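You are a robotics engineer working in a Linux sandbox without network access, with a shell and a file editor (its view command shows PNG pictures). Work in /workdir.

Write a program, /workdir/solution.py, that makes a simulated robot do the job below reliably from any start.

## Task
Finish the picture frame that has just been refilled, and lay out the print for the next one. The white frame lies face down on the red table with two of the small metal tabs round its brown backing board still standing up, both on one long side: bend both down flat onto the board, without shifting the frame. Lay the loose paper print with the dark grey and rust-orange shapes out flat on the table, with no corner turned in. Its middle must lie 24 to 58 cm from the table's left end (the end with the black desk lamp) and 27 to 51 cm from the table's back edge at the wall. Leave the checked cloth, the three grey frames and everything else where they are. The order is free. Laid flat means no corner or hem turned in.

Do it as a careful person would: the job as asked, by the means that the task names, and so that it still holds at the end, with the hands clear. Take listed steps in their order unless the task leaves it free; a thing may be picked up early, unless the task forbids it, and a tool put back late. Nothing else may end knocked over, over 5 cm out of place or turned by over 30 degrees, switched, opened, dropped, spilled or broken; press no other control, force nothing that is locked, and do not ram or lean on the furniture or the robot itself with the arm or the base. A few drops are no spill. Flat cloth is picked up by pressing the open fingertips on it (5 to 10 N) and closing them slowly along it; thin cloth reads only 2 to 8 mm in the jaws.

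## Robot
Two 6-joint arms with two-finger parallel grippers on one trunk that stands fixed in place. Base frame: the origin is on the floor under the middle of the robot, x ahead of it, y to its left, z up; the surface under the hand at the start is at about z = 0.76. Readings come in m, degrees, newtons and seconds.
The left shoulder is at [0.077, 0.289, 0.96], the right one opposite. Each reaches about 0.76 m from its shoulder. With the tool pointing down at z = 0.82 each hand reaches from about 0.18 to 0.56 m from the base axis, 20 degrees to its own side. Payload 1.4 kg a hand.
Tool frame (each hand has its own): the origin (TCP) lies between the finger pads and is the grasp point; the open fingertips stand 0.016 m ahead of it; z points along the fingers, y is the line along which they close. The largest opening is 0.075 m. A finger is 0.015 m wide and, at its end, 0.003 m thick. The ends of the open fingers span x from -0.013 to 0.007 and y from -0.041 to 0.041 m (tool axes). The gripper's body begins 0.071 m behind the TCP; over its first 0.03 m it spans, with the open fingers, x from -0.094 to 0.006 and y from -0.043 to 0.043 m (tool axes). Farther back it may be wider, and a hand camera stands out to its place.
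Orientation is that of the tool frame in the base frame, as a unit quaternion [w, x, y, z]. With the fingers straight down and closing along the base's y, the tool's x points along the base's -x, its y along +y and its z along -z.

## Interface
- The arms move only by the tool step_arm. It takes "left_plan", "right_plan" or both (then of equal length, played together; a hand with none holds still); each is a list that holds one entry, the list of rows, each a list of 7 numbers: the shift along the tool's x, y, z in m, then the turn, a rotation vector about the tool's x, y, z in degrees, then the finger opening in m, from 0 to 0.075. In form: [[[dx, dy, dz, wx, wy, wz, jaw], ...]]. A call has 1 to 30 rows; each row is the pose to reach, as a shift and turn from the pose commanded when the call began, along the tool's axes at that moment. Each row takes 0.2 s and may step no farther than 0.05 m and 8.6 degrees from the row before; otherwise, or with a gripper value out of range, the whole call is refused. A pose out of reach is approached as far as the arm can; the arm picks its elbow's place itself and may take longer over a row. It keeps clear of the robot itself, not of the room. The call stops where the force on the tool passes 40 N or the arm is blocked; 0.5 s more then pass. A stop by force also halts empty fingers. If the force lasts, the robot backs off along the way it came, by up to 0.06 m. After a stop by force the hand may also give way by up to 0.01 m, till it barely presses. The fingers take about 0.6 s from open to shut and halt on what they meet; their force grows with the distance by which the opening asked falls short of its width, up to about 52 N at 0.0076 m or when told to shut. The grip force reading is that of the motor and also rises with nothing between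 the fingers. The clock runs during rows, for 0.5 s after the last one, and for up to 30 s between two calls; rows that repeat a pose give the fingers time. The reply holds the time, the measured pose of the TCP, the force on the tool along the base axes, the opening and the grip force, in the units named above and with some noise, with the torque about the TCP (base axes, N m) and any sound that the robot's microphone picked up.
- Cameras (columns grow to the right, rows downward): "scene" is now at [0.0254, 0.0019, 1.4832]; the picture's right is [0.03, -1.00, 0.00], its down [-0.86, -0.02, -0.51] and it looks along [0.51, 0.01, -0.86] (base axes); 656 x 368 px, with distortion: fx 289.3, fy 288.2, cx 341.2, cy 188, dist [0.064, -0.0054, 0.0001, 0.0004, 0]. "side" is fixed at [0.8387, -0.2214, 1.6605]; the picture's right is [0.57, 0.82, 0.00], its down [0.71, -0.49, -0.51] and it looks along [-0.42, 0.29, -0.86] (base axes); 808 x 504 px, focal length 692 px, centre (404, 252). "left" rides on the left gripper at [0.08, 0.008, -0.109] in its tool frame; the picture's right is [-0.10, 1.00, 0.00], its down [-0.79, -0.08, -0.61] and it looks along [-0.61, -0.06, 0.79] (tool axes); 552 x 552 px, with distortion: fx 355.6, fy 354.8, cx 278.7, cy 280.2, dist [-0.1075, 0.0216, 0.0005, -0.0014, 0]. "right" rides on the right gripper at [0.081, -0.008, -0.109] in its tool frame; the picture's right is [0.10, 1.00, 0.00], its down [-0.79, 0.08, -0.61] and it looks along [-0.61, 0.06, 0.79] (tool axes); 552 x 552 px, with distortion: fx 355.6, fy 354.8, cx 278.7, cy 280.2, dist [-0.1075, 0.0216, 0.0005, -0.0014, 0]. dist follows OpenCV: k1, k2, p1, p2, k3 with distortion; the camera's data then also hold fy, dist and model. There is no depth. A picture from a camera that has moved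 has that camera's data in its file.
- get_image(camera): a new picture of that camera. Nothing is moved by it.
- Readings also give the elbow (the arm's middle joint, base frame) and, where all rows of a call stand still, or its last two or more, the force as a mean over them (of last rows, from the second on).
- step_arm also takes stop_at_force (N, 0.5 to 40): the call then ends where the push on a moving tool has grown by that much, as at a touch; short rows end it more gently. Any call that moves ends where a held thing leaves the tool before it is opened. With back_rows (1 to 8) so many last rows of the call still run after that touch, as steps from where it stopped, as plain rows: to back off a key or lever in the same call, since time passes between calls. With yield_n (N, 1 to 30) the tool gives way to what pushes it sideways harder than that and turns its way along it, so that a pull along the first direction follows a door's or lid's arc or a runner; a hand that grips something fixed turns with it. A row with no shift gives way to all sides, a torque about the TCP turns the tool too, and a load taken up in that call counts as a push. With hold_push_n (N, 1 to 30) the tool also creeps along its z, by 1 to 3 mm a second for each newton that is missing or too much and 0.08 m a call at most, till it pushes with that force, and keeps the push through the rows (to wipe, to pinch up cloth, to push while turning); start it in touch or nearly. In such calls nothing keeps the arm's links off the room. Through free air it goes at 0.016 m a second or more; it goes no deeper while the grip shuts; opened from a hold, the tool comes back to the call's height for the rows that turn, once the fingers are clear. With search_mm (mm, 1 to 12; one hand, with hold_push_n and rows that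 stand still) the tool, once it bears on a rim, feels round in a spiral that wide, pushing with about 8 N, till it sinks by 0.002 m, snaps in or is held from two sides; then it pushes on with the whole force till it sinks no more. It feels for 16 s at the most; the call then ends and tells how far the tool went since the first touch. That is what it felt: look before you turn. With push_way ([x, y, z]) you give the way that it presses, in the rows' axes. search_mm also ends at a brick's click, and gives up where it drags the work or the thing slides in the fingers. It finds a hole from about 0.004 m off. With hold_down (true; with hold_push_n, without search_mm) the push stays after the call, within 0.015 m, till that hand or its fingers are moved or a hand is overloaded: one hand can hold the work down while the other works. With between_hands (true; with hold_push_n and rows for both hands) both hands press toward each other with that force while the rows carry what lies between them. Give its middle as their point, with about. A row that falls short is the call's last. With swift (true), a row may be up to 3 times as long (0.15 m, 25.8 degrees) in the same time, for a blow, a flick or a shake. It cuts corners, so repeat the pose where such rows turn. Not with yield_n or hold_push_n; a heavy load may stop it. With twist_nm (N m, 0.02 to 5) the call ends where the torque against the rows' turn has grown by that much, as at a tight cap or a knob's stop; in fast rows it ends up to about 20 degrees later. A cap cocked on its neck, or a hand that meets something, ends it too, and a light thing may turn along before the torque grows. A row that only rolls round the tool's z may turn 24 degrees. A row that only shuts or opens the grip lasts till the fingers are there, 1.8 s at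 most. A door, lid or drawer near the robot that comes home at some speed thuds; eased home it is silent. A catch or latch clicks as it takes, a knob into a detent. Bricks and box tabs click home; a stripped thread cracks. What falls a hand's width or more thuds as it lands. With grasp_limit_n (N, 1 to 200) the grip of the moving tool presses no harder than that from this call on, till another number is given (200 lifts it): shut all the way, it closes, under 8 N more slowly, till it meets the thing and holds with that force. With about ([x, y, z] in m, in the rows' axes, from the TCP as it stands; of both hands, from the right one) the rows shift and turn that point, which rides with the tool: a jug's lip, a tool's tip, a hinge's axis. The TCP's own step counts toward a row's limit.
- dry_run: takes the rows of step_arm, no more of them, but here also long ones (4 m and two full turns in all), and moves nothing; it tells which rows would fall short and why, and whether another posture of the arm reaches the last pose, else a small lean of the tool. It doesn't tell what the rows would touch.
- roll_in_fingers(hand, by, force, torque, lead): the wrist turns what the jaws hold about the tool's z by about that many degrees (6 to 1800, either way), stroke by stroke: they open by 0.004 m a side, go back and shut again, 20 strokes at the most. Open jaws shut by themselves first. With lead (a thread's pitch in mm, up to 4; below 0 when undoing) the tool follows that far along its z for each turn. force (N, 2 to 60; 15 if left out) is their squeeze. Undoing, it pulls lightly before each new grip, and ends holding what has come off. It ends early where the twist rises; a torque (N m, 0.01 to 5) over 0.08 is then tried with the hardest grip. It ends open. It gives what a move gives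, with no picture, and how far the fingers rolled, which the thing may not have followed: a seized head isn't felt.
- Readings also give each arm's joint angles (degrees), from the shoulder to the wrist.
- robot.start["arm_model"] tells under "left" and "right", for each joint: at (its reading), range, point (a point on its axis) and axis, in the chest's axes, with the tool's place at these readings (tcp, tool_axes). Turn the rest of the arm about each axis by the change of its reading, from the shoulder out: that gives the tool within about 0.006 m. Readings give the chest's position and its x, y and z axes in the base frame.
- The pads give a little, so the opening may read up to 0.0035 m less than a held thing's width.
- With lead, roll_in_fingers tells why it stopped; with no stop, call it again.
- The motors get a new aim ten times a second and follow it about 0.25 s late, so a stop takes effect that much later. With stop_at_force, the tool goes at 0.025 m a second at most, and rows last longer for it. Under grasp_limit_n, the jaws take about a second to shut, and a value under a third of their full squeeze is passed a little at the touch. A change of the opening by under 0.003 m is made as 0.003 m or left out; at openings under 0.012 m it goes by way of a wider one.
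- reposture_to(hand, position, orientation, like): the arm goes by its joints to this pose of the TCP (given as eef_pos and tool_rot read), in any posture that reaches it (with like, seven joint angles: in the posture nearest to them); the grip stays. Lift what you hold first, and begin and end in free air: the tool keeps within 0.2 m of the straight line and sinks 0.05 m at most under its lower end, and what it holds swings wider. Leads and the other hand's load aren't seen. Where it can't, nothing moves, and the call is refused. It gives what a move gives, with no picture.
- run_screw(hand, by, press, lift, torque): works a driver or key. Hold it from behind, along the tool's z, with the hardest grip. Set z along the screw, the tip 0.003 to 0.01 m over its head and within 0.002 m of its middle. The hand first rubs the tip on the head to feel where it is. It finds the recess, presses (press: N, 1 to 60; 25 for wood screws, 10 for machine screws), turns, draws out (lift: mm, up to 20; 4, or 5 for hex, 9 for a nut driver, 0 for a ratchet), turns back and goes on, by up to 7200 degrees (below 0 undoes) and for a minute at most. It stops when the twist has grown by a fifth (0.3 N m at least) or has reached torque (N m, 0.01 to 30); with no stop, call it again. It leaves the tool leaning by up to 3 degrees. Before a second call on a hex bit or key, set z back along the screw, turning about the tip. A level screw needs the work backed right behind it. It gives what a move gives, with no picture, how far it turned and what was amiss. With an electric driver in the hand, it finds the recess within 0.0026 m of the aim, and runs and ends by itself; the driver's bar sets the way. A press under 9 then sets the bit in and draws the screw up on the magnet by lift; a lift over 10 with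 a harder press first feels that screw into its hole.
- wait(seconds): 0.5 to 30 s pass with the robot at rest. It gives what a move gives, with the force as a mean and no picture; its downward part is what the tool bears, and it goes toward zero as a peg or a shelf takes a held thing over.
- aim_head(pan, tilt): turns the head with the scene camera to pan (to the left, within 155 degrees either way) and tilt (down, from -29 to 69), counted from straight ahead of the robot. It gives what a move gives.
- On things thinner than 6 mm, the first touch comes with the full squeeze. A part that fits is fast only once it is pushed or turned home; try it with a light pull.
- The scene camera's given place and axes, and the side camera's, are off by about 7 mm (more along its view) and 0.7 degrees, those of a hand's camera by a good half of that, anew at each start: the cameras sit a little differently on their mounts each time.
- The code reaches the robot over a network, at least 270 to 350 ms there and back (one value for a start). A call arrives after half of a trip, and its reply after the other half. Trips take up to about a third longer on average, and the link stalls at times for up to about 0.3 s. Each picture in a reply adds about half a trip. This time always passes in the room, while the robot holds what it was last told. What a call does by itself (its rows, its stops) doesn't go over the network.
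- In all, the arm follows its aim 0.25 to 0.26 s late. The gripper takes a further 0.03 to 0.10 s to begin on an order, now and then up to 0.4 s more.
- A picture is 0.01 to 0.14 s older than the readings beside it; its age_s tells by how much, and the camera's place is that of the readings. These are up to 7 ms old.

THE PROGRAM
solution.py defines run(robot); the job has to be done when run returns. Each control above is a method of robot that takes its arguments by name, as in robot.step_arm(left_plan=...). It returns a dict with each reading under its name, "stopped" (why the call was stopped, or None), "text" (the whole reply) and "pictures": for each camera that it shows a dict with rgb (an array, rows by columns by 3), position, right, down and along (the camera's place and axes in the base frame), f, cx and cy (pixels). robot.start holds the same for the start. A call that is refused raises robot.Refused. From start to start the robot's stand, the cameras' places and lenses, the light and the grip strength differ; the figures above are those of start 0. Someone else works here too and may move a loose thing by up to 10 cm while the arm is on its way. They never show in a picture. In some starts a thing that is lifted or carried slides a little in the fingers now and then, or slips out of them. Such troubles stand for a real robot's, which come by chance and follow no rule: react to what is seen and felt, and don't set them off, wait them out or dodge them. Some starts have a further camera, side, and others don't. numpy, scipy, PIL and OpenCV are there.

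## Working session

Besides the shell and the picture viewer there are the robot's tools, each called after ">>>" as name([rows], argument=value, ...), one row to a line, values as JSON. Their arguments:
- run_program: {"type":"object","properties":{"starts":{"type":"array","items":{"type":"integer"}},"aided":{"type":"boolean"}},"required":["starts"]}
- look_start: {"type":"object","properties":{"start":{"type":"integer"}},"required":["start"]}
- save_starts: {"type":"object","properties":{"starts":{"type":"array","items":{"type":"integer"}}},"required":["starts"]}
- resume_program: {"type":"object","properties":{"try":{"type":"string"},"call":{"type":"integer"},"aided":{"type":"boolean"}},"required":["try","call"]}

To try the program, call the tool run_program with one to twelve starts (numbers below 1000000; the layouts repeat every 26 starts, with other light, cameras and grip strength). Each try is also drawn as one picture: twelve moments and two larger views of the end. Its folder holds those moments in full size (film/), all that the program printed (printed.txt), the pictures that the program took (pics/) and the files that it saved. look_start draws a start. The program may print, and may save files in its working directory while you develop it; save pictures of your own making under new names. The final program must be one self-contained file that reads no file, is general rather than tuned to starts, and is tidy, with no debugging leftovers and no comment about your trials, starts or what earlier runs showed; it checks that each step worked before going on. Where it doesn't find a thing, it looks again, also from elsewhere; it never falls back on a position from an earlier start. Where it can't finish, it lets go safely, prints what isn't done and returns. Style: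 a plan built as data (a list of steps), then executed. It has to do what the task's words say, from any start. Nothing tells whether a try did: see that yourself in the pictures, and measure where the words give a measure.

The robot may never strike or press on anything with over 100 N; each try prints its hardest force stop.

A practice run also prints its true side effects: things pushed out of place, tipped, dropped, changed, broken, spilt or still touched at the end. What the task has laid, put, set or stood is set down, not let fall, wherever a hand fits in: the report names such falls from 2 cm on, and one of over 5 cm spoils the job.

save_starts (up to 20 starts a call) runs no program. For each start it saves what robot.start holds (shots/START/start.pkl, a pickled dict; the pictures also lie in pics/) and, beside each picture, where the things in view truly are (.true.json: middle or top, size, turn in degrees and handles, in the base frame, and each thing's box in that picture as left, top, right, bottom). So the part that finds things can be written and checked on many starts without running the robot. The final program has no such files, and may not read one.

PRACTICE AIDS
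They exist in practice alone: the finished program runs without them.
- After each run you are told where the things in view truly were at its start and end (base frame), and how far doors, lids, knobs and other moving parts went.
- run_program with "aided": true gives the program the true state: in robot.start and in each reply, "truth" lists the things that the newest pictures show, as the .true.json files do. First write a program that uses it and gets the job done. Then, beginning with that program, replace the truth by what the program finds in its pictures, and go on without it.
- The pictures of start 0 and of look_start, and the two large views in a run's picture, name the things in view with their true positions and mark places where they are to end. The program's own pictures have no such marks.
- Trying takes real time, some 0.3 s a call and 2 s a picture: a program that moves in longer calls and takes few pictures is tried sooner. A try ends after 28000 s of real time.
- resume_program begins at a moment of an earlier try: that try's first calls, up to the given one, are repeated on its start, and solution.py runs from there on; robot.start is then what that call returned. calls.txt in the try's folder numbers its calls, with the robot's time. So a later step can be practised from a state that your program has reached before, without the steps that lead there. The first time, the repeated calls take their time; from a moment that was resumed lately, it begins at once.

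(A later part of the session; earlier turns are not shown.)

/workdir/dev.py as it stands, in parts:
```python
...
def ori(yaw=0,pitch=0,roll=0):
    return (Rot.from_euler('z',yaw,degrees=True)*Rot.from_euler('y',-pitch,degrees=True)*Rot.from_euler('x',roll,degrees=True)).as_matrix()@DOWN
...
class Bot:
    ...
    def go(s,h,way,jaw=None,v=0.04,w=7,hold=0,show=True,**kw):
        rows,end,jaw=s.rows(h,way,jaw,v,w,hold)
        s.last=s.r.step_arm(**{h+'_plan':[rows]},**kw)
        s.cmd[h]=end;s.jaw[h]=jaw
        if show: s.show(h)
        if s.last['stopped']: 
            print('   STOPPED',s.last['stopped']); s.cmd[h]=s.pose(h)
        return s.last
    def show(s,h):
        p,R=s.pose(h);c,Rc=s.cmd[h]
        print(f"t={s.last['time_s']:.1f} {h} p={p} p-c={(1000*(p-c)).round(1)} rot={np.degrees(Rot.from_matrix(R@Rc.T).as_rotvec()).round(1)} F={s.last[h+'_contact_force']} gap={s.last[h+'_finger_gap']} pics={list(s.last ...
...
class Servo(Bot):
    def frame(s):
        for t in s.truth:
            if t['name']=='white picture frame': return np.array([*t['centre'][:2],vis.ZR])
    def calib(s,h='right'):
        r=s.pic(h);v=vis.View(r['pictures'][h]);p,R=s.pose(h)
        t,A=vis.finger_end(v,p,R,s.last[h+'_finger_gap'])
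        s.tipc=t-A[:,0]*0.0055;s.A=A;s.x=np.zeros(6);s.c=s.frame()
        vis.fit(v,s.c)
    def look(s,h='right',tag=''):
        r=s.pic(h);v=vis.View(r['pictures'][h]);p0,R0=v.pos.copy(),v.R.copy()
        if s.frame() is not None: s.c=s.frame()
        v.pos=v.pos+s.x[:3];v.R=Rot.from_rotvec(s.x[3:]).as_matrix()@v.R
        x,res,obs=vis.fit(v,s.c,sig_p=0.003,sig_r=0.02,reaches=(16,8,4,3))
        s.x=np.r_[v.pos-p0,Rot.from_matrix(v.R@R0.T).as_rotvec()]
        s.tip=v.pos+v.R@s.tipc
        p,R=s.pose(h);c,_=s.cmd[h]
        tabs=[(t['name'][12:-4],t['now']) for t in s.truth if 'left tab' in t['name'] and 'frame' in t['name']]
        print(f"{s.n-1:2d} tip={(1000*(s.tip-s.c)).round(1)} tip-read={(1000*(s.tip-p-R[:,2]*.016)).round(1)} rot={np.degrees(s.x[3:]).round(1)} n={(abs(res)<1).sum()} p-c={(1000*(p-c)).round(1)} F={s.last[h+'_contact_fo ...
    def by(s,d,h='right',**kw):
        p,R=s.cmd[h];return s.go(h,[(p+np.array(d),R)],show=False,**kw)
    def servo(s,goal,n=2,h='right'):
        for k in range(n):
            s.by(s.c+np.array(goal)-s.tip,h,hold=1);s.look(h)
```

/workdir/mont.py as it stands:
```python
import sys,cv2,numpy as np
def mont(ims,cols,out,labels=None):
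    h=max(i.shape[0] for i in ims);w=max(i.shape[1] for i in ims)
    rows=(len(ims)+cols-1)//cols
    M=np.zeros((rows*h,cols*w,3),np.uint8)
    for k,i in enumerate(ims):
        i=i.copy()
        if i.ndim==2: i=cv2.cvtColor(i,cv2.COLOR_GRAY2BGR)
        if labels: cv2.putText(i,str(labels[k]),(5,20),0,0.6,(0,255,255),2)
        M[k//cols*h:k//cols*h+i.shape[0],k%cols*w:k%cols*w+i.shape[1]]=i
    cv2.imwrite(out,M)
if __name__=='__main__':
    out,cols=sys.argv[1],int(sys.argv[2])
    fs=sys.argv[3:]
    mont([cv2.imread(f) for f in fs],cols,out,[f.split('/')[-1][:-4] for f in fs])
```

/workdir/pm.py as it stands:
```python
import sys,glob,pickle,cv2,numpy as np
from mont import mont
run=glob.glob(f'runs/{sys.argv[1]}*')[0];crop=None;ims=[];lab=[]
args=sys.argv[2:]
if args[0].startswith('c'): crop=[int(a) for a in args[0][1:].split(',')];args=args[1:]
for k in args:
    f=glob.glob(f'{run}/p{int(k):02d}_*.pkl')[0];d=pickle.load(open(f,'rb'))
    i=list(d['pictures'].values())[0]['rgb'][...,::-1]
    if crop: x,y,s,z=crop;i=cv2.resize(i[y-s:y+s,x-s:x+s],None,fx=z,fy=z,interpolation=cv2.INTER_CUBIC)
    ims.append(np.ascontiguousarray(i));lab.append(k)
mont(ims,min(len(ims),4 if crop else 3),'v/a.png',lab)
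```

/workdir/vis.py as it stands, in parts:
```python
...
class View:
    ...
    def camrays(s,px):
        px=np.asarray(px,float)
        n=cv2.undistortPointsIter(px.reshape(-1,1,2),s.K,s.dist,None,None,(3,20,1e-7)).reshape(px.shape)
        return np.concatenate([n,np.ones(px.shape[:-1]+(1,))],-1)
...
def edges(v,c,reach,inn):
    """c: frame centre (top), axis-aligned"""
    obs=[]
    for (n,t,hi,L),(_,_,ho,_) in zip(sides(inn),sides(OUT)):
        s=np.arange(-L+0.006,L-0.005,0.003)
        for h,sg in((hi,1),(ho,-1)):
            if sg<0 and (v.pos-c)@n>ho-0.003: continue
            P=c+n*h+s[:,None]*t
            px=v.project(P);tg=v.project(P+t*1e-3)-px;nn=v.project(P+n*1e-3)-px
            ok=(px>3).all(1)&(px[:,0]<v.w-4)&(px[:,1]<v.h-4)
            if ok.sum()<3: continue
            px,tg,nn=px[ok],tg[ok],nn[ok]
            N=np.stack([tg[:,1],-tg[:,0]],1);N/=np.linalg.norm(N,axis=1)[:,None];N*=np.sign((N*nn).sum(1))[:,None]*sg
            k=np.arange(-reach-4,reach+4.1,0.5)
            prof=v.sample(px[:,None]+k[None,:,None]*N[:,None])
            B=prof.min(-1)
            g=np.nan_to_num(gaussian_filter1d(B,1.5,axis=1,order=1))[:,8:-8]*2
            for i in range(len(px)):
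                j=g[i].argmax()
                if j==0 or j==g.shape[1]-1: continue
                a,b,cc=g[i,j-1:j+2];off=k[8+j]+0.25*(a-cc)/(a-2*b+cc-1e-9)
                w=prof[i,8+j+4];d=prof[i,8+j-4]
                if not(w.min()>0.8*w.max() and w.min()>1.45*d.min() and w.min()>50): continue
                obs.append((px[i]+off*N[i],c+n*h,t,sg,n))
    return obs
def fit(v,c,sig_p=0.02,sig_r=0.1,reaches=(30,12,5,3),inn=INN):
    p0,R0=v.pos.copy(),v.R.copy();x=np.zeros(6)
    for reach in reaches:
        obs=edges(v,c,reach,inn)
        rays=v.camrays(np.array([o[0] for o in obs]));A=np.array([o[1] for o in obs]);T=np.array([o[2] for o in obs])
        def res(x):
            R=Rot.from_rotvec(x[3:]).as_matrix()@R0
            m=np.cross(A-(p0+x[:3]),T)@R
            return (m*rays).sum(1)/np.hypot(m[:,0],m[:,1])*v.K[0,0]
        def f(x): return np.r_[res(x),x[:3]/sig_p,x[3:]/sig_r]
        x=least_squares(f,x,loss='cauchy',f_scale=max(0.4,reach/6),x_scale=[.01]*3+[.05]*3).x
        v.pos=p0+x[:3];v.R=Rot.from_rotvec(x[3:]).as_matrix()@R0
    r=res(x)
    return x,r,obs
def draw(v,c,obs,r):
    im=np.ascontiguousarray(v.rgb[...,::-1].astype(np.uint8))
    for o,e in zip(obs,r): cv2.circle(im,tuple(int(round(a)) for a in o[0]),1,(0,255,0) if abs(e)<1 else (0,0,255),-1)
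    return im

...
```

View /workdir/v/a.png

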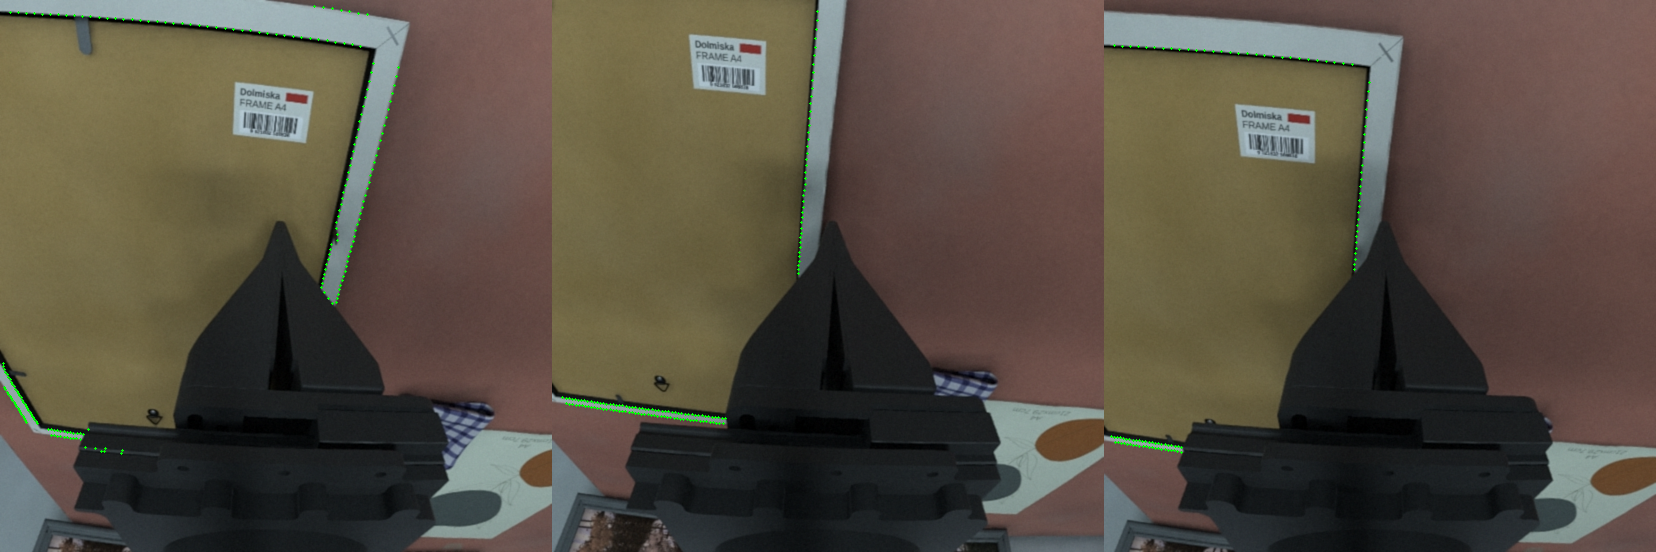

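```bash
cd /workdir; python3 - <<'E'
s=open('vis.py').read()
a=s.index('def fit(');b=s.index('def draw(')
s=s[:a]+'''def fit(v,c,sig_p=0.02,sig_r=0.1,reaches=(30,12,5,3),inn=INN,pivot=None):
    p0,R0=v.pos.copy(),v.R.copy();x=np.zeros(6)
    pivot=p0 if pivot is None else pivot
    def pose(x):
        D=Rot.from_rotvec(x[3:]).as_matrix()
        return pivot+x[:3]+D@(p0-pivot),D@R0
    for reach in reaches:
        obs=edges(v,c,reach,inn)
        rays=v.camrays(np.array([o[0] for o in obs]));A=np.array([o[1] for o in obs]);T=np.array([o[2] for o in obs])
        key=np.unique(A.round(5),axis=0,return_inverse=True,return_counts=True)
        w0=np.sqrt(4/np.maximum(key[2][key[1].ravel()],20))/0.4
        def res(x):
            p,R=pose(x)
            m=np.cross(A-p,T)@R
            return (m*rays).sum(1)/np.hypot(m[:,0],m[:,1])*v.K[0,0]
        for it in range(4):
            w=w0/np.sqrt(1+(res(x)/max(0.5,reach/2/(it+1)))**2)
            x=least_squares(lambda x:np.r_[w*res(x),x[:3]/sig_p,x[3:]/sig_r],x,x_scale=[.01]*3+[.05]*3,method='lm').x
        v.pos,v.R=pose(x)
    r=res(x)
    return x,r,obs
'''+s[b:]
s=s.replace("and w.min()>50)","and w.min()>65)")
open('vis.py','w').write(s)
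s=open('dev.py').read()
s=s.replace("s.x=np.zeros(6);s.c=s.frame()\n        vis.fit(v,s.c)","s.c=s.frame()\n        s.x=vis.fit(v,s.c,pivot=v.pos+v.R@s.tipc)[0]")
s=s.replace("""        v.pos=v.pos+s.x[:3];v.R=Rot.from_rotvec(s.x[3:]).as_matrix()@v.R
        x,res,obs=vis.fit(v,s.c,sig_p=0.003,sig_r=0.02,reaches=(16,8,4,3))
        s.x=np.r_[v.pos-p0,Rot.from_matrix(v.R@R0.T).as_rotvec()]
""","""        t0=v.pos+v.R@s.tipc;v.R=Rot.from_rotvec(s.x[3:]).as_matrix()@v.R;v.pos=t0+s.x[:3]-v.R@s.tipc
        x,res,obs=vis.fit(v,s.c,sig_p=0.002,sig_r=0.008,reaches=(16,8,4,3),pivot=t0+s.x[:3])
        s.x=np.r_[v.pos+v.R@s.tipc-t0,Rot.from_matrix(v.R@R0.T).as_rotvec()]
""")
open('dev.py','w').write(s)
E
cat > solution.py <<'E'
import sys,os
sys.path.insert(0,'/workdir')
def run(robot):
    from dev import Servo,ori,np
    b=Servo(robot)
    b.go('left',[((0.25,0.38,1.0),ori(0,0,0))],hold=1)
    b.go('right',[((0.36,-0.32,0.97),ori(0,0,0))],hold=1);b.calib();b.look()
    b.go('right',[((0.375,-0.22,0.83),ori(0,0,0))],jaw=0,hold=1);b.look()
    b.servo((-0.075,0.12,0.02),1)
    b.servo((-0.075,0.118,0.006),2)
    print('push')
    for k in range(10):
        b.by((0,-0.003,0),hold=2);b.look()
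    b.by((0,0,0.06),hold=1);b.look()
E
```

```text
(no output)
```

>>> run_program(starts=[0], aided=true)

```text
start 0: the program ran to its end; ended at 36 s after 34 calls; force stops 0; side effects: none; picture: runs/006_start0/film.png
truly, at the start (base frame, m): rust abstract print middle [0.711, 0.019, 0.761], its own corners [[0.567, 0.131, 0.761], [0.557, -0.079, 0.761], [0.854, -0.092, 0.761], [0.864, 0.118, 0.761]], 100% lying open; near left table part top [0.615, 0.32, 0.76], turned -90.0 degrees; white frame bottom tab middle [0.306, -0.34, 0.772], turned to -0.0 degrees (shut 0.0, open 92.0); white frame backing board middle [0.45, -0.34, 0.77], turned -90.0 degrees; white frame pane middle [0.45, -0.34, 0.768], turned -90.0 degrees; white picture frame middle [0.45, -0.34, 0.768], turned -90.0 degrees; white frame lower right tab middle [0.375, -0.44, 0.772], turned to -0.0 degrees (shut 0.0, open 92.0); white frame hanger ring middle [0.567, -0.34, 0.773], turned to -0.0 degrees (shut 0.0, open 165.0); right table drawer middle [0.447, -0.183, 0.671], slid to 0.0 (shut 0.0, open 0.34); white frame upper right tab middle [0.525, -0.44, 0.772], turned to -0.0 degrees (shut 0.0, open 92.0); checked cloth middle [0.599, -0.132, 0.766], its own corners [[0.664, -0.178, 0.765], [0.681, -0.206, 0.763], [0.686, -0.2, 0.761], [0.602, -0.121, 0.77]], 26% lying open; left table drawer middle [0.447, 0.39, 0.671], slid to 0.0 (shut 0.0, open 0.34)
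truly, at the end (base frame, m): rust abstract print middle [0.711, 0.019, 0.761], its own corners [[0.567, 0.131, 0.761], [0.557, -0.079, 0.761], [0.854, -0.092, 0.761], [0.864, 0.118, 0.761]], 100% lying open; near left table part top [0.615, 0.32, 0.76], turned -90.0 degrees; white frame bottom tab middle [0.309, -0.355, 0.772], turned to -0.0 degrees (shut 0.0, open 92.0); white frame backing board middle [0.453, -0.349, 0.77], turned -88.0 degrees; white frame pane middle [0.453, -0.349, 0.768], turned -88.0 degrees; white picture frame middle [0.453, -0.35, 0.768], turned -88.0 degrees; right table drawer middle [0.447, -0.183, 0.671], slid to 0.0 (shut 0.0, open 0.34); white frame lower right tab middle [0.381, -0.453, 0.772], turned to -0.0 degrees (shut 0.0, open 92.0); white frame hanger ring middle [0.57, -0.345, 0.773], turned to -0.0 degrees (shut 0.0, open 165.0); checked cloth middle [0.599, -0.132, 0.766], its own corners [[0.664, -0.178, 0.765], [0.681, -0.206, 0.763], [0.686, -0.2, 0.761], [0.602, -0.121, 0.77]], 26% lying open; white frame upper right tab middle [0.531, -0.447, 0.772], turned to -0.0 degrees (shut 0.0, open 92.0); white frame top tab middle [0.599, -0.39, 0.772], turned to -0.0 degrees (shut 0.0, open 92.0); left table drawer middle [0.447, 0.39, 0.671], slid to 0.0 (shut 0.0, open 0.34); spray bottle middle [0.53, 0.65, 0.895], turned -80.0 degrees; dry-wipe marker middle [0.576, 0.546, 0.769], turned -108.0 degrees
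truly, parts that move: white frame bottom tab turns from 0 (shut) to 92 (open) degrees: -0 at the start, -0 to -0 on the way, -0 at the end; white frame lower right tab turns from 0 (shut) to 92 (open) degrees: -0 at the start, -0 to -0 on the way, -0 at the end; white frame hanger ring turns from 0 (shut) to 165 (open) degrees: -0 at the start, -0 to -0 on the way, -0 at the end; right table drawer slides from 0 (shut) to 340 (open) mm: 0 at the start, 0 to 0 on the way, 0 at the end; white frame upper right tab turns from 0 (shut) to 92 (open) degrees: -0 at the start, -0 to -0 on the way, -0 at the end; left table drawer slides from 0 (shut) to 340 (open) mm: 0 at the start, 0 to 0 on the way, 0 at the end; spray bottle trigger turns from 0 (shut) to 20 (open) degrees: -0 at the start, -0 to -0 on the way, -0 at the end; white frame lower left tab turns from 0 (shut) to 92 (open) degrees: 90 at the start, 90 to 90 on the way, 90 at the end
.1, -1.0] gap=0.0752 pics=[]
 1 tip=[-89.2  17.9 177.2] tip-read=[ 0.1 -0.8  0.6] rot=[-2.  -0.7  0.8] n=503 p-c=[ 0.8 -1.3 -1.4] F=[-2.5, 1.1, -1.0] fr=[ 0.45 -0.34] [('lower left', 90.0)]
t=7.6 right p=[ 0.3782 -0.2201  0.8332] p-c=[ 3.2 -0.1  3.2] rot=[ 0.5 -0.5  0.1] F=[-3.1, -2.1, 2.3] gap=0.0 pics=[]
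 2 tip=[-71.  117.   42.3] tip-read=[ 0.7 -3.   1.1] rot=[-2.4 -1.2  0.7] n=179 p-c=[ 3.2 -0.1  3.2] F=[-3.1, -2.1, 2.3] fr=[ 0.45 -0.34] []
 3 tip=[-75.4 119.1  19.1] tip-read=[ 0.8 -3.   1.1] rot=[-2.4 -1.1  0.6] n=98 p-c=[ 2.7 -1.   2.3] F=[1.5, -1.0, 1.6] fr=[ 0.45 -0.34] [('lower left', 90.0)]
 4 tip=[-75.9 119.4   7.1] tip-read=[ 0.9 -2.9  1.8] rot=[-2.3 -1.   0.6] n=95 p-c=[1.7 0.4 2.7] F=[-1.1, -1.7, 0.8] fr=[ 0.45 -0.34] [('lower left', 90.0)]
 5 tip=[-76.  119.4   7.4] tip-read=[ 1.  -2.   2.1] rot=[-2.3 -0.9  0.8] n=93 p-c=[0.6 0.8 3.8] F=[-1.0, -1.1, 1.5] fr=[ 0.45 -0.34] [('lower left', 90.0)]
push
 6 tip=[-75.9 118.9   7.6] tip-read=[ 0.6 -1.   2.4] rot=[-2.3 -0.8  0.8] n=92 p-c=[1.1 2.3 3.7] F=[-0.2, 1.0, 1.6] fr=[ 0.45 -0.34] [('lower left', 90.0)]
 7 tip=[-75.8 115.6   4.7] tip-read=[ 0.3 -1.3  0.1] rot=[-2.4 -1.3  1. ] n=114 p-c=[1.5 2.3 3.1] F=[1.0, 0.5, 1.1] fr=[ 0.45 -0.34] [('lower left', 90.0)]
 8 tip=[-76.9 112.8   2.6] tip-read=[ 0.6 -1.5 -1.6] rot=[-2.5 -1.6  0.8] n=111 p-c=[0.2 2.7 2.7] F=[0.0, 0.3, 1.6] fr=[ 0.45 -0.34] [('lower left', 90.0)]
 9 tip=[-76.1 110.3   1.9] tip-read=[ 0.7 -1.2 -2.1] rot=[-2.5 -1.7  0.8] n=107 p-c=[0.9 2.9 2.5] F=[0.9, 1.0, 0.7] fr=[ 0.45 -0.34] []
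10 tip=[-76.  109.3   1.5] tip-read=[ 0.5 -0.8 -2.2] rot=[-2.4 -1.8  0.8] n=106 p-c=[1.2 4.5 2.2] F=[1.6, 1.7, 0.6] fr=[ 0.45 -0.34] []
11 tip=[-75.9 109.3   1.3] tip-read=[ 0.2 -0.7 -2.4] rot=[-2.4 -1.8  0.7] n=107 p-c=[1.6 6.3 2.2] F=[1.6, 2.2, 0.9] fr=[ 0.45  -0.341] []
12 tip=[-75.9 109.5   0.2] tip-read=[ 1.6 -0.1 -2.6] rot=[-2.4 -1.8  0.3] n=108 p-c=[1.2 6.8 1.3] F=[2.2, 2.3, 1.0] fr=[ 0.451 -0.343] []
13 tip=[-75.8 109.5  -0.2] tip-read=[ 1.9  1.1 -2.6] rot=[-2.4 -1.7 -0.1] n=110 p-c=[1.  7.6 0.9] F=[3.0, 2.2, 0.2] fr=[ 0.451 -0.344] []
14 tip=[-75.6 109.5  -0.1] tip-read=[ 3.5  1.3 -2.4] rot=[-2.4 -1.7 -0.8] n=112 p-c=[1.6 6.4 0.8] F=[1.8, 1.4, 0.6] fr=[ 0.453 -0.348] []
15 tip=[-75.6 109.5  -0.3] tip-read=[ 3.7  2.1 -2.4] rot=[-2.3 -1.6 -1.1] n=111 p-c=[1.4 7.6 0.6] F=[3.4, 2.0, 1.4] fr=[ 0.453 -0.349] []
16 tip=[-78.2 106.9  55.3] tip-read=[ 4.7  1.9 -1.2] rot=[-2.3 -1.4 -1.2] n=245 p-c=[-2.   4.4 -5. ] F=[-1.1, 0.5, -1.9] fr=[ 0.453 -0.35 ] []
```

```bash
cd /workdir; python3 - <<'E'
s=open('dev.py').read()
s=s.replace("        s.x=np.r_[v.pos+v.R@s.tipc-t0,Rot.from_matrix(v.R@R0.T).as_rotvec()]\n","        xx=np.r_[v.pos+v.R@s.tipc-t0,Rot.from_matrix(v.R@R0.T).as_rotvec()]\n        if len({o[4].tobytes() for o in obs})==4 and v.pos[2]>0.95: s.x=xx\n")
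s=s.replace("rot={np.degrees(s.x[3:]).round(1)}","rot={np.degrees(xx[3:]).round(1)}")
open('dev.py','w').write(s)
E
cat > solution.py <<'E'
import sys,os
sys.path.insert(0,'/workdir')
def run(robot):
    from dev import Servo,ori,np
    b=Servo(robot)
    b.go('left',[((0.25,0.38,1.0),ori(0,0,0))],hold=1)
    b.go('right',[((0.36,-0.32,0.97),ori(0,0,0))],hold=1);b.calib()
    b.go('right',[((0.36,-0.27,0.86),ori(0,0,0))],jaw=0,hold=1);b.look()
    b.servo((-0.075,0.106,0.03),1)
    b.servo((-0.075,0.106,0.018),2)
    print('press')
    for k in range(4):
        b.by((0,0,-0.006),hold=2);b.look()
    print('push')
    for k in range(7):
        b.by((0,-0.003,0),hold=2);b.look()
    b.by((0,0,0.06),hold=1);b.look()
    b.by((0,-0.03,0.02),hold=1);b.look()
E
```

```text
(no output)
```

>>> run_program(starts=[0], aided=true)

```text
start 0: the program ran to its end; ended at 40 s after 37 calls; force stops 0; side effects: none; picture: runs/007_start0/film.png
truly, at the start (base frame, m): rust abstract print middle [0.711, 0.019, 0.761], its own corners [[0.567, 0.131, 0.761], [0.557, -0.079, 0.761], [0.854, -0.092, 0.761], [0.864, 0.118, 0.761]], 100% lying open; near left table part top [0.615, 0.32, 0.76], turned -90.0 degrees; white frame bottom tab middle [0.306, -0.34, 0.772], turned to -0.0 degrees (shut 0.0, open 92.0); white frame backing board middle [0.45, -0.34, 0.77], turned -90.0 degrees; white frame pane middle [0.45, -0.34, 0.768], turned -90.0 degrees; white picture frame middle [0.45, -0.34, 0.768], turned -90.0 degrees; white frame lower right tab middle [0.375, -0.44, 0.772], turned to -0.0 degrees (shut 0.0, open 92.0); white frame hanger ring middle [0.567, -0.34, 0.773], turned to -0.0 degrees (shut 0.0, open 165.0); right table drawer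 middle [0.447, -0.183, 0.671], slid to 0.0 (shut 0.0, open 0.34); white frame upper right tab middle [0.525, -0.44, 0.772], turned to -0.0 degrees (shut 0.0, open 92.0); checked cloth middle [0.599, -0.132, 0.766], its own corners [[0.664, -0.178, 0.765], [0.681, -0.206, 0.763], [0.686, -0.2, 0.761], [0.602, -0.121, 0.77]], 26% lying open; left table drawer middle [0.447, 0.39, 0.671], slid to 0.0 (shut 0.0, open 0.34)
truly, at the end (base frame, m): rust abstract print middle [0.711, 0.019, 0.761], its own corners [[0.567, 0.131, 0.761], [0.557, -0.079, 0.761], [0.854, -0.092, 0.761], [0.864, 0.118, 0.761]], 100% lying open; near left table part top [0.615, 0.32, 0.76], turned -90.0 degrees; white frame lower left tab middle [0.375, -0.235, 0.778], turned to 85.7 degrees (shut 0.0, open 92.0); white frame bottom tab middle [0.306, -0.341, 0.772], turned to -0.0 degrees (shut 0.0, open 92.0); white frame backing board middle [0.45, -0.341, 0.77], turned -90.0 degrees; white frame pane middle [0.45, -0.341, 0.768], turned -90.0 degrees; white picture frame middle [0.45, -0.341, 0.768], turned -90.0 degrees; white frame lower right tab middle [0.375, -0.441, 0.772], turned to -0.0 degrees (shut 0.0, open 92.0); white frame hanger ring middle [0.567, -0.341, 0.773], turned to -0.0 degrees (shut 0.0, open 165.0); right table drawer middle [0.447, -0.183, 0.671], slid to 0.0 (shut 0.0, open 0.34); white frame upper right tab middle [0.525, -0.441, 0.772], turned to -0.0 degrees (shut 0.0, open 92.0); white frame top tab middle [0.595, -0.386, 0.772], turned to -0.0 degrees (shut 0.0, open 92.0); checked cloth middle [0.599, -0.132, 0.766], its own corners [[0.664, -0.178, 0.765], [0.681, -0.206, 0.763], [0.686, -0.2, 0.761], [0.602, -0.121, 0.77]], 26% lying open; left table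 drawer middle [0.447, 0.39, 0.671], slid to 0.0 (shut 0.0, open 0.34); spray bottle middle [0.53, 0.65, 0.895], turned -80.0 degrees; dry-wipe marker middle [0.576, 0.546, 0.769], turned -108.0 degrees
truly, parts that move: white frame bottom tab turns from 0 (shut) to 92 (open) degrees: -0 at the start, -0 to -0 on the way, -0 at the end; white frame lower right tab turns from 0 (shut) to 92 (open) degrees: -0 at the start, -0 to -0 on the way, -0 at the end; white frame hanger ring turns from 0 (shut) to 165 (open) degrees: -0 at the start, -0 to -0 on the way, -0 at the end; right table drawer slides from 0 (shut) to 340 (open) mm: 0 at the start, 0 to 0 on the way, 0 at the end; white frame upper right tab turns from 0 (shut) to 92 (open) degrees: -0 at the start, -0 to -0 on the way, -0 at the end; left table drawer slides from 0 (shut) to 340 (open) mm: 0 at the start, 0 to 0 on the way, 0 at the end; spray bottle trigger turns from 0 (shut) to 20 (open) degrees: -0 at the start, -0 to -0 on the way, -0 at the end; white frame lower left tab turns from 0 (shut) to 92 (open) degrees: 90 at the start, 85.7 to 90 on the way, 85.7 at the end
 1 tip=[-87.6  67.   71.5] tip-read=[ 0.5 -2.6  0.8] rot=[-2.3 -1.   0.6] n=355 p-c=[ 1.8 -0.5  2.7] F=[0.9, 0.2, 0.9] fr=[ 0.45 -0.34] [('lower left', 90.0)]
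 2 tip=[-79.5 105.1  27.5] tip-read=[ 0.8 -3.3  0.3] rot=[-2.2 -1.4  0.6] n=158 p-c=[-2.9 -0.7  0.7] F=[-5.0, -2.6, 1.3] fr=[ 0.45 -0.34] []
 3 tip=[-75.1 106.2  18. ] tip-read=[ 0.8 -3.1 -0.1] rot=[-2.5 -1.3  0.6] n=116 p-c=[-2.8 -0.7  1.2] F=[-4.2, -1.5, 1.2] fr=[ 0.45 -0.34] []
 4 tip=[-75.  106.2  17.9] tip-read=[ 0.8 -2.9 -0.3] rot=[-2.5 -1.3  0.6] n=116 p-c=[-2.8 -0.6  1.2] F=[-3.7, -1.3, 0.3] fr=[ 0.45 -0.34] []
press
 5 tip=[-73.2 106.6  12.7] tip-read=[ 0.9 -2.6 -0.7] rot=[-2.4 -1.4  0.6] n=103 p-c=[-1.2 -0.6  2.4] F=[-0.5, -1.9, 1.0] fr=[ 0.45 -0.34] []
 6 tip=[-69.8 107.3   8.1] tip-read=[ 1.6 -2.7 -0.4] rot=[-2.4 -1.3  0.6] n=99 p-c=[1.4 0.1 3.5] F=[-0.6, 0.0, 1.4] fr=[ 0.45 -0.34] []
 7 tip=[-69.7 107.3   7.9] tip-read=[ 1.4 -2.7 -0.2] rot=[-2.4 -1.3  0.6] n=99 p-c=[1.6 0.1 9.1] F=[0.1, -1.5, 5.0] fr=[ 0.45 -0.34] []
 8 tip=[-69.6 107.3   7.7] tip-read=[ 1.5 -3.  -0.2] rot=[-2.4 -1.3  0.6] n=99 p-c=[ 1.7  0.5 14.9] F=[-0.8, -1.2, 8.4] fr=[ 0.45 -0.34] []
push
 9 tip=[-69.2 107.3   7.7] tip-read=[ 1.9 -1.6 -0.2] rot=[-2.4 -1.4  0.8] n=99 p-c=[ 1.7  2.1 14.9] F=[-0.3, 0.5, 8.8] fr=[ 0.45 -0.34] []
10 tip=[-69.2 107.3   7.6] tip-read=[ 1.4 -0.8 -0.4] rot=[-2.4 -1.3  0.9] n=99 p-c=[ 2.2  4.3 15. ] F=[-0.7, 1.6, 7.1] fr=[ 0.45 -0.34] []
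11 tip=[-69.2 107.3   7.6] tip-read=[ 1.3 -0.5 -0.4] rot=[-2.3 -1.3  0.8] n=99 p-c=[ 2.3  6.8 15. ] F=[2.2, 2.3, 9.2] fr=[ 0.45 -0.34] [('lower left', 90.0)]
12 tip=[-69.1 107.3   7.6] tip-read=[ 1.4 -0.3 -0.3] rot=[-2.3 -1.3  0.8] n=98 p-c=[ 2.3  9.5 14.9] F=[0.7, 2.5, 8.4] fr=[ 0.45 -0.34] [('lower left', 89.9)]
13 tip=[-69.1 107.2   7.7] tip-read=[ 1.3  0.  -0.2] rot=[-2.3 -1.2  0.8] n=99 p-c=[ 2.4 12.  14.9] F=[2.6, 2.9, 9.1] fr=[ 0.45 -0.34] [('lower left', 89.8)]
14 tip=[-69.3 107.2   7.9] tip-read=[ 1.1  0.4 -0.3] rot=[-2.2 -1.2  0.8] n=99 p-c=[ 2.5 14.4 15.1] F=[3.3, 4.1, 9.1] fr=[ 0.45 -0.34] [('lower left', 89.8)]
15 tip=[-69.1 106.4   7.6] tip-read=[ 1.  -0.1 -0.5] rot=[-2.2 -1.1  0.8] n=97 p-c=[ 2.7 16.  15.1] F=[2.6, 3.9, 9.0] fr=[ 0.45  -0.341] []
16 tip=[-73.9  90.5  49.4] tip-read=[ 0.5 -1.5  0.3] rot=[-2.2 -1.1  0.7] n=242 p-c=[-1.4  2.2 -3.9] F=[0.5, 0.3, -1.7] fr=[ 0.45  -0.341] []
17 tip=[-75.4  62.3  67.6] tip-read=[ 0.5 -0.8 -0.1] rot=[-2.3 -0.9  0.7] n=346 p-c=[-2.8  3.3 -5.3] F=[0.6, 0.6, -2.0] fr=[ 0.45  -0.341] [('lower left', 85.7)]
```

```bash
cd /workdir; cat runs/007*/printed.txt | head -12; python3 pm.py 007 c280,240,70,3 4 6 8 10 12 13 15 17
```

```text
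t=2.8 left p=[0.2487 0.3782 0.9965] p-c=[-1.3 -1.8 -3.5] rot=[0.3 0.7 0.1] F=[1.0, -1.0, -2.3] gap=0.0752 pics=[]
t=4.3 right p=[ 0.3615 -0.3207  0.9688] p-c=[ 1.5 -0.7 -1.2] rot=[ 0.1  0.2 -0.3] F=[0.9, 0.7, -1.0] gap=0.0752 pics=[]
t=6.8 right p=[ 0.3618 -0.2705  0.8627] p-c=[ 1.8 -0.5  2.7] rot=[ 0.2 -0.6  0.2] F=[0.9, 0.2, 0.9] gap=0.0 pics=[]
 1 tip=[-87.6  67.   71.5] tip-read=[ 0.5 -2.6  0.8] rot=[-2.3 -1.   0.6] n=355 p-c=[ 1.8 -0.5  2.7] F=[0.9, 0.2, 0.9] fr=[ 0.45 -0.34] [('lower left', 90.0)]
 2 tip=[-79.5 105.1  27.5] tip-read=[ 0.8 -3.3  0.3] rot=[-2.2 -1.4  0.6] n=158 p-c=[-2.9 -0.7  0.7] F=[-5.0, -2.6, 1.3] fr=[ 0.45 -0.34] []
 3 tip=[-75.1 106.2  18. ] tip-read=[ 0.8 -3.1 -0.1] rot=[-2.5 -1.3  0.6] n=116 p-c=[-2.8 -0.7  1.2] F=[-4.2, -1.5, 1.2] fr=[ 0.45 -0.34] []
 4 tip=[-75.  106.2  17.9] tip-read=[ 0.8 -2.9 -0.3] rot=[-2.5 -1.3  0.6] n=116 p-c=[-2.8 -0.6  1.2] F=[-3.7, -1.3, 0.3] fr=[ 0.45 -0.34] []
press
 5 tip=[-73.2 106.6  12.7] tip-read=[ 0.9 -2.6 -0.7] rot=[-2.4 -1.4  0.6] n=103 p-c=[-1.2 -0.6  2.4] F=[-0.5, -1.9, 1.0] fr=[ 0.45 -0.34] []
 6 tip=[-69.8 107.3   8.1] tip-read=[ 1.6 -2.7 -0.4] rot=[-2.4 -1.3  0.6] n=99 p-c=[1.4 0.1 3.5] F=[-0.6, 0.0, 1.4] fr=[ 0.45 -0.34] []
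 7 tip=[-69.7 107.3   7.9] tip-read=[ 1.4 -2.7 -0.2] rot=[-2.4 -1.3  0.6] n=99 p-c=[1.6 0.1 9.1] F=[0.1, -1.5, 5.0] fr=[ 0.45 -0.34] []
 8 tip=[-69.6 107.3   7.7] tip-read=[ 1.5 -3.  -0.2] rot=[-2.4 -1.3  0.6] n=99 p-c=[ 1.7  0.5 14.9] F=[-0.8, -1.2, 8.4] fr=[ 0.45 -0.34] []
```

View /workdir/v/a.png

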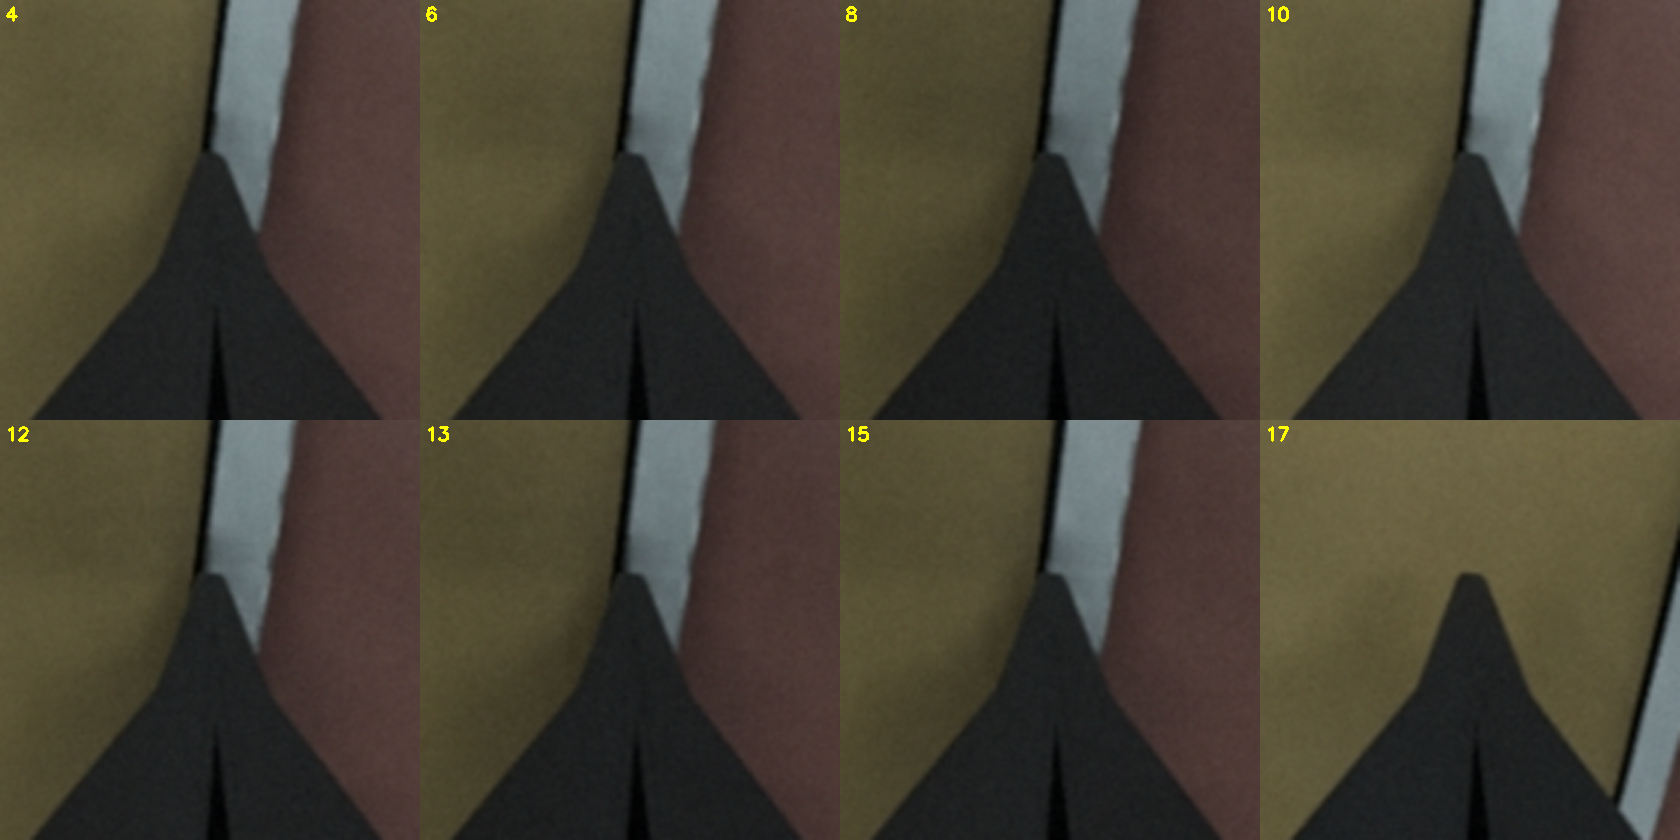

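```bash
cd /workdir; cat > solution.py <<'E'
import sys,os
sys.path.insert(0,'/workdir')
def run(robot):
    from dev import Servo,ori,np
    b=Servo(robot)
    b.truth=robot.start['truth'];c=b.frame()
    b.go('left',[((0.25,0.38,1.0),ori(0,0,0))],hold=1,show=False)
    b.go('right',[((c[0]-0.08,c[1]+0.02,0.97),ori(0,0,0))],hold=1,show=False);b.calib()
    for u in(-0.075,0.075):
        b.go('right',[((c[0]+u-0.015,c[1]+0.07,0.86),ori(0,0,0))],jaw=0,hold=1,show=False);b.look()
        b.servo((u-0.003,0.106,0.03),1)
        b.servo((u-0.002,0.1055,0.016),2)
        b.by((0,0,-0.018),hold=1);b.look()
        z0=b.pose('right')[0][2]
        for k in range(9):
            b.by((0,-0.003,-0.004),hold=1);b.show('right')
            if b.pose('right')[0][2]<z0-0.004: break
        b.look()
        p,R=b.pose('right')
        b.go('right',[(p+[0,0,0.003],None),(p+[0,0,0.04],None)],hold=1,show=False)
        b.by((-0.01,-0.04,0.02),hold=1);b.look()
E
```

```text
(no output)
```

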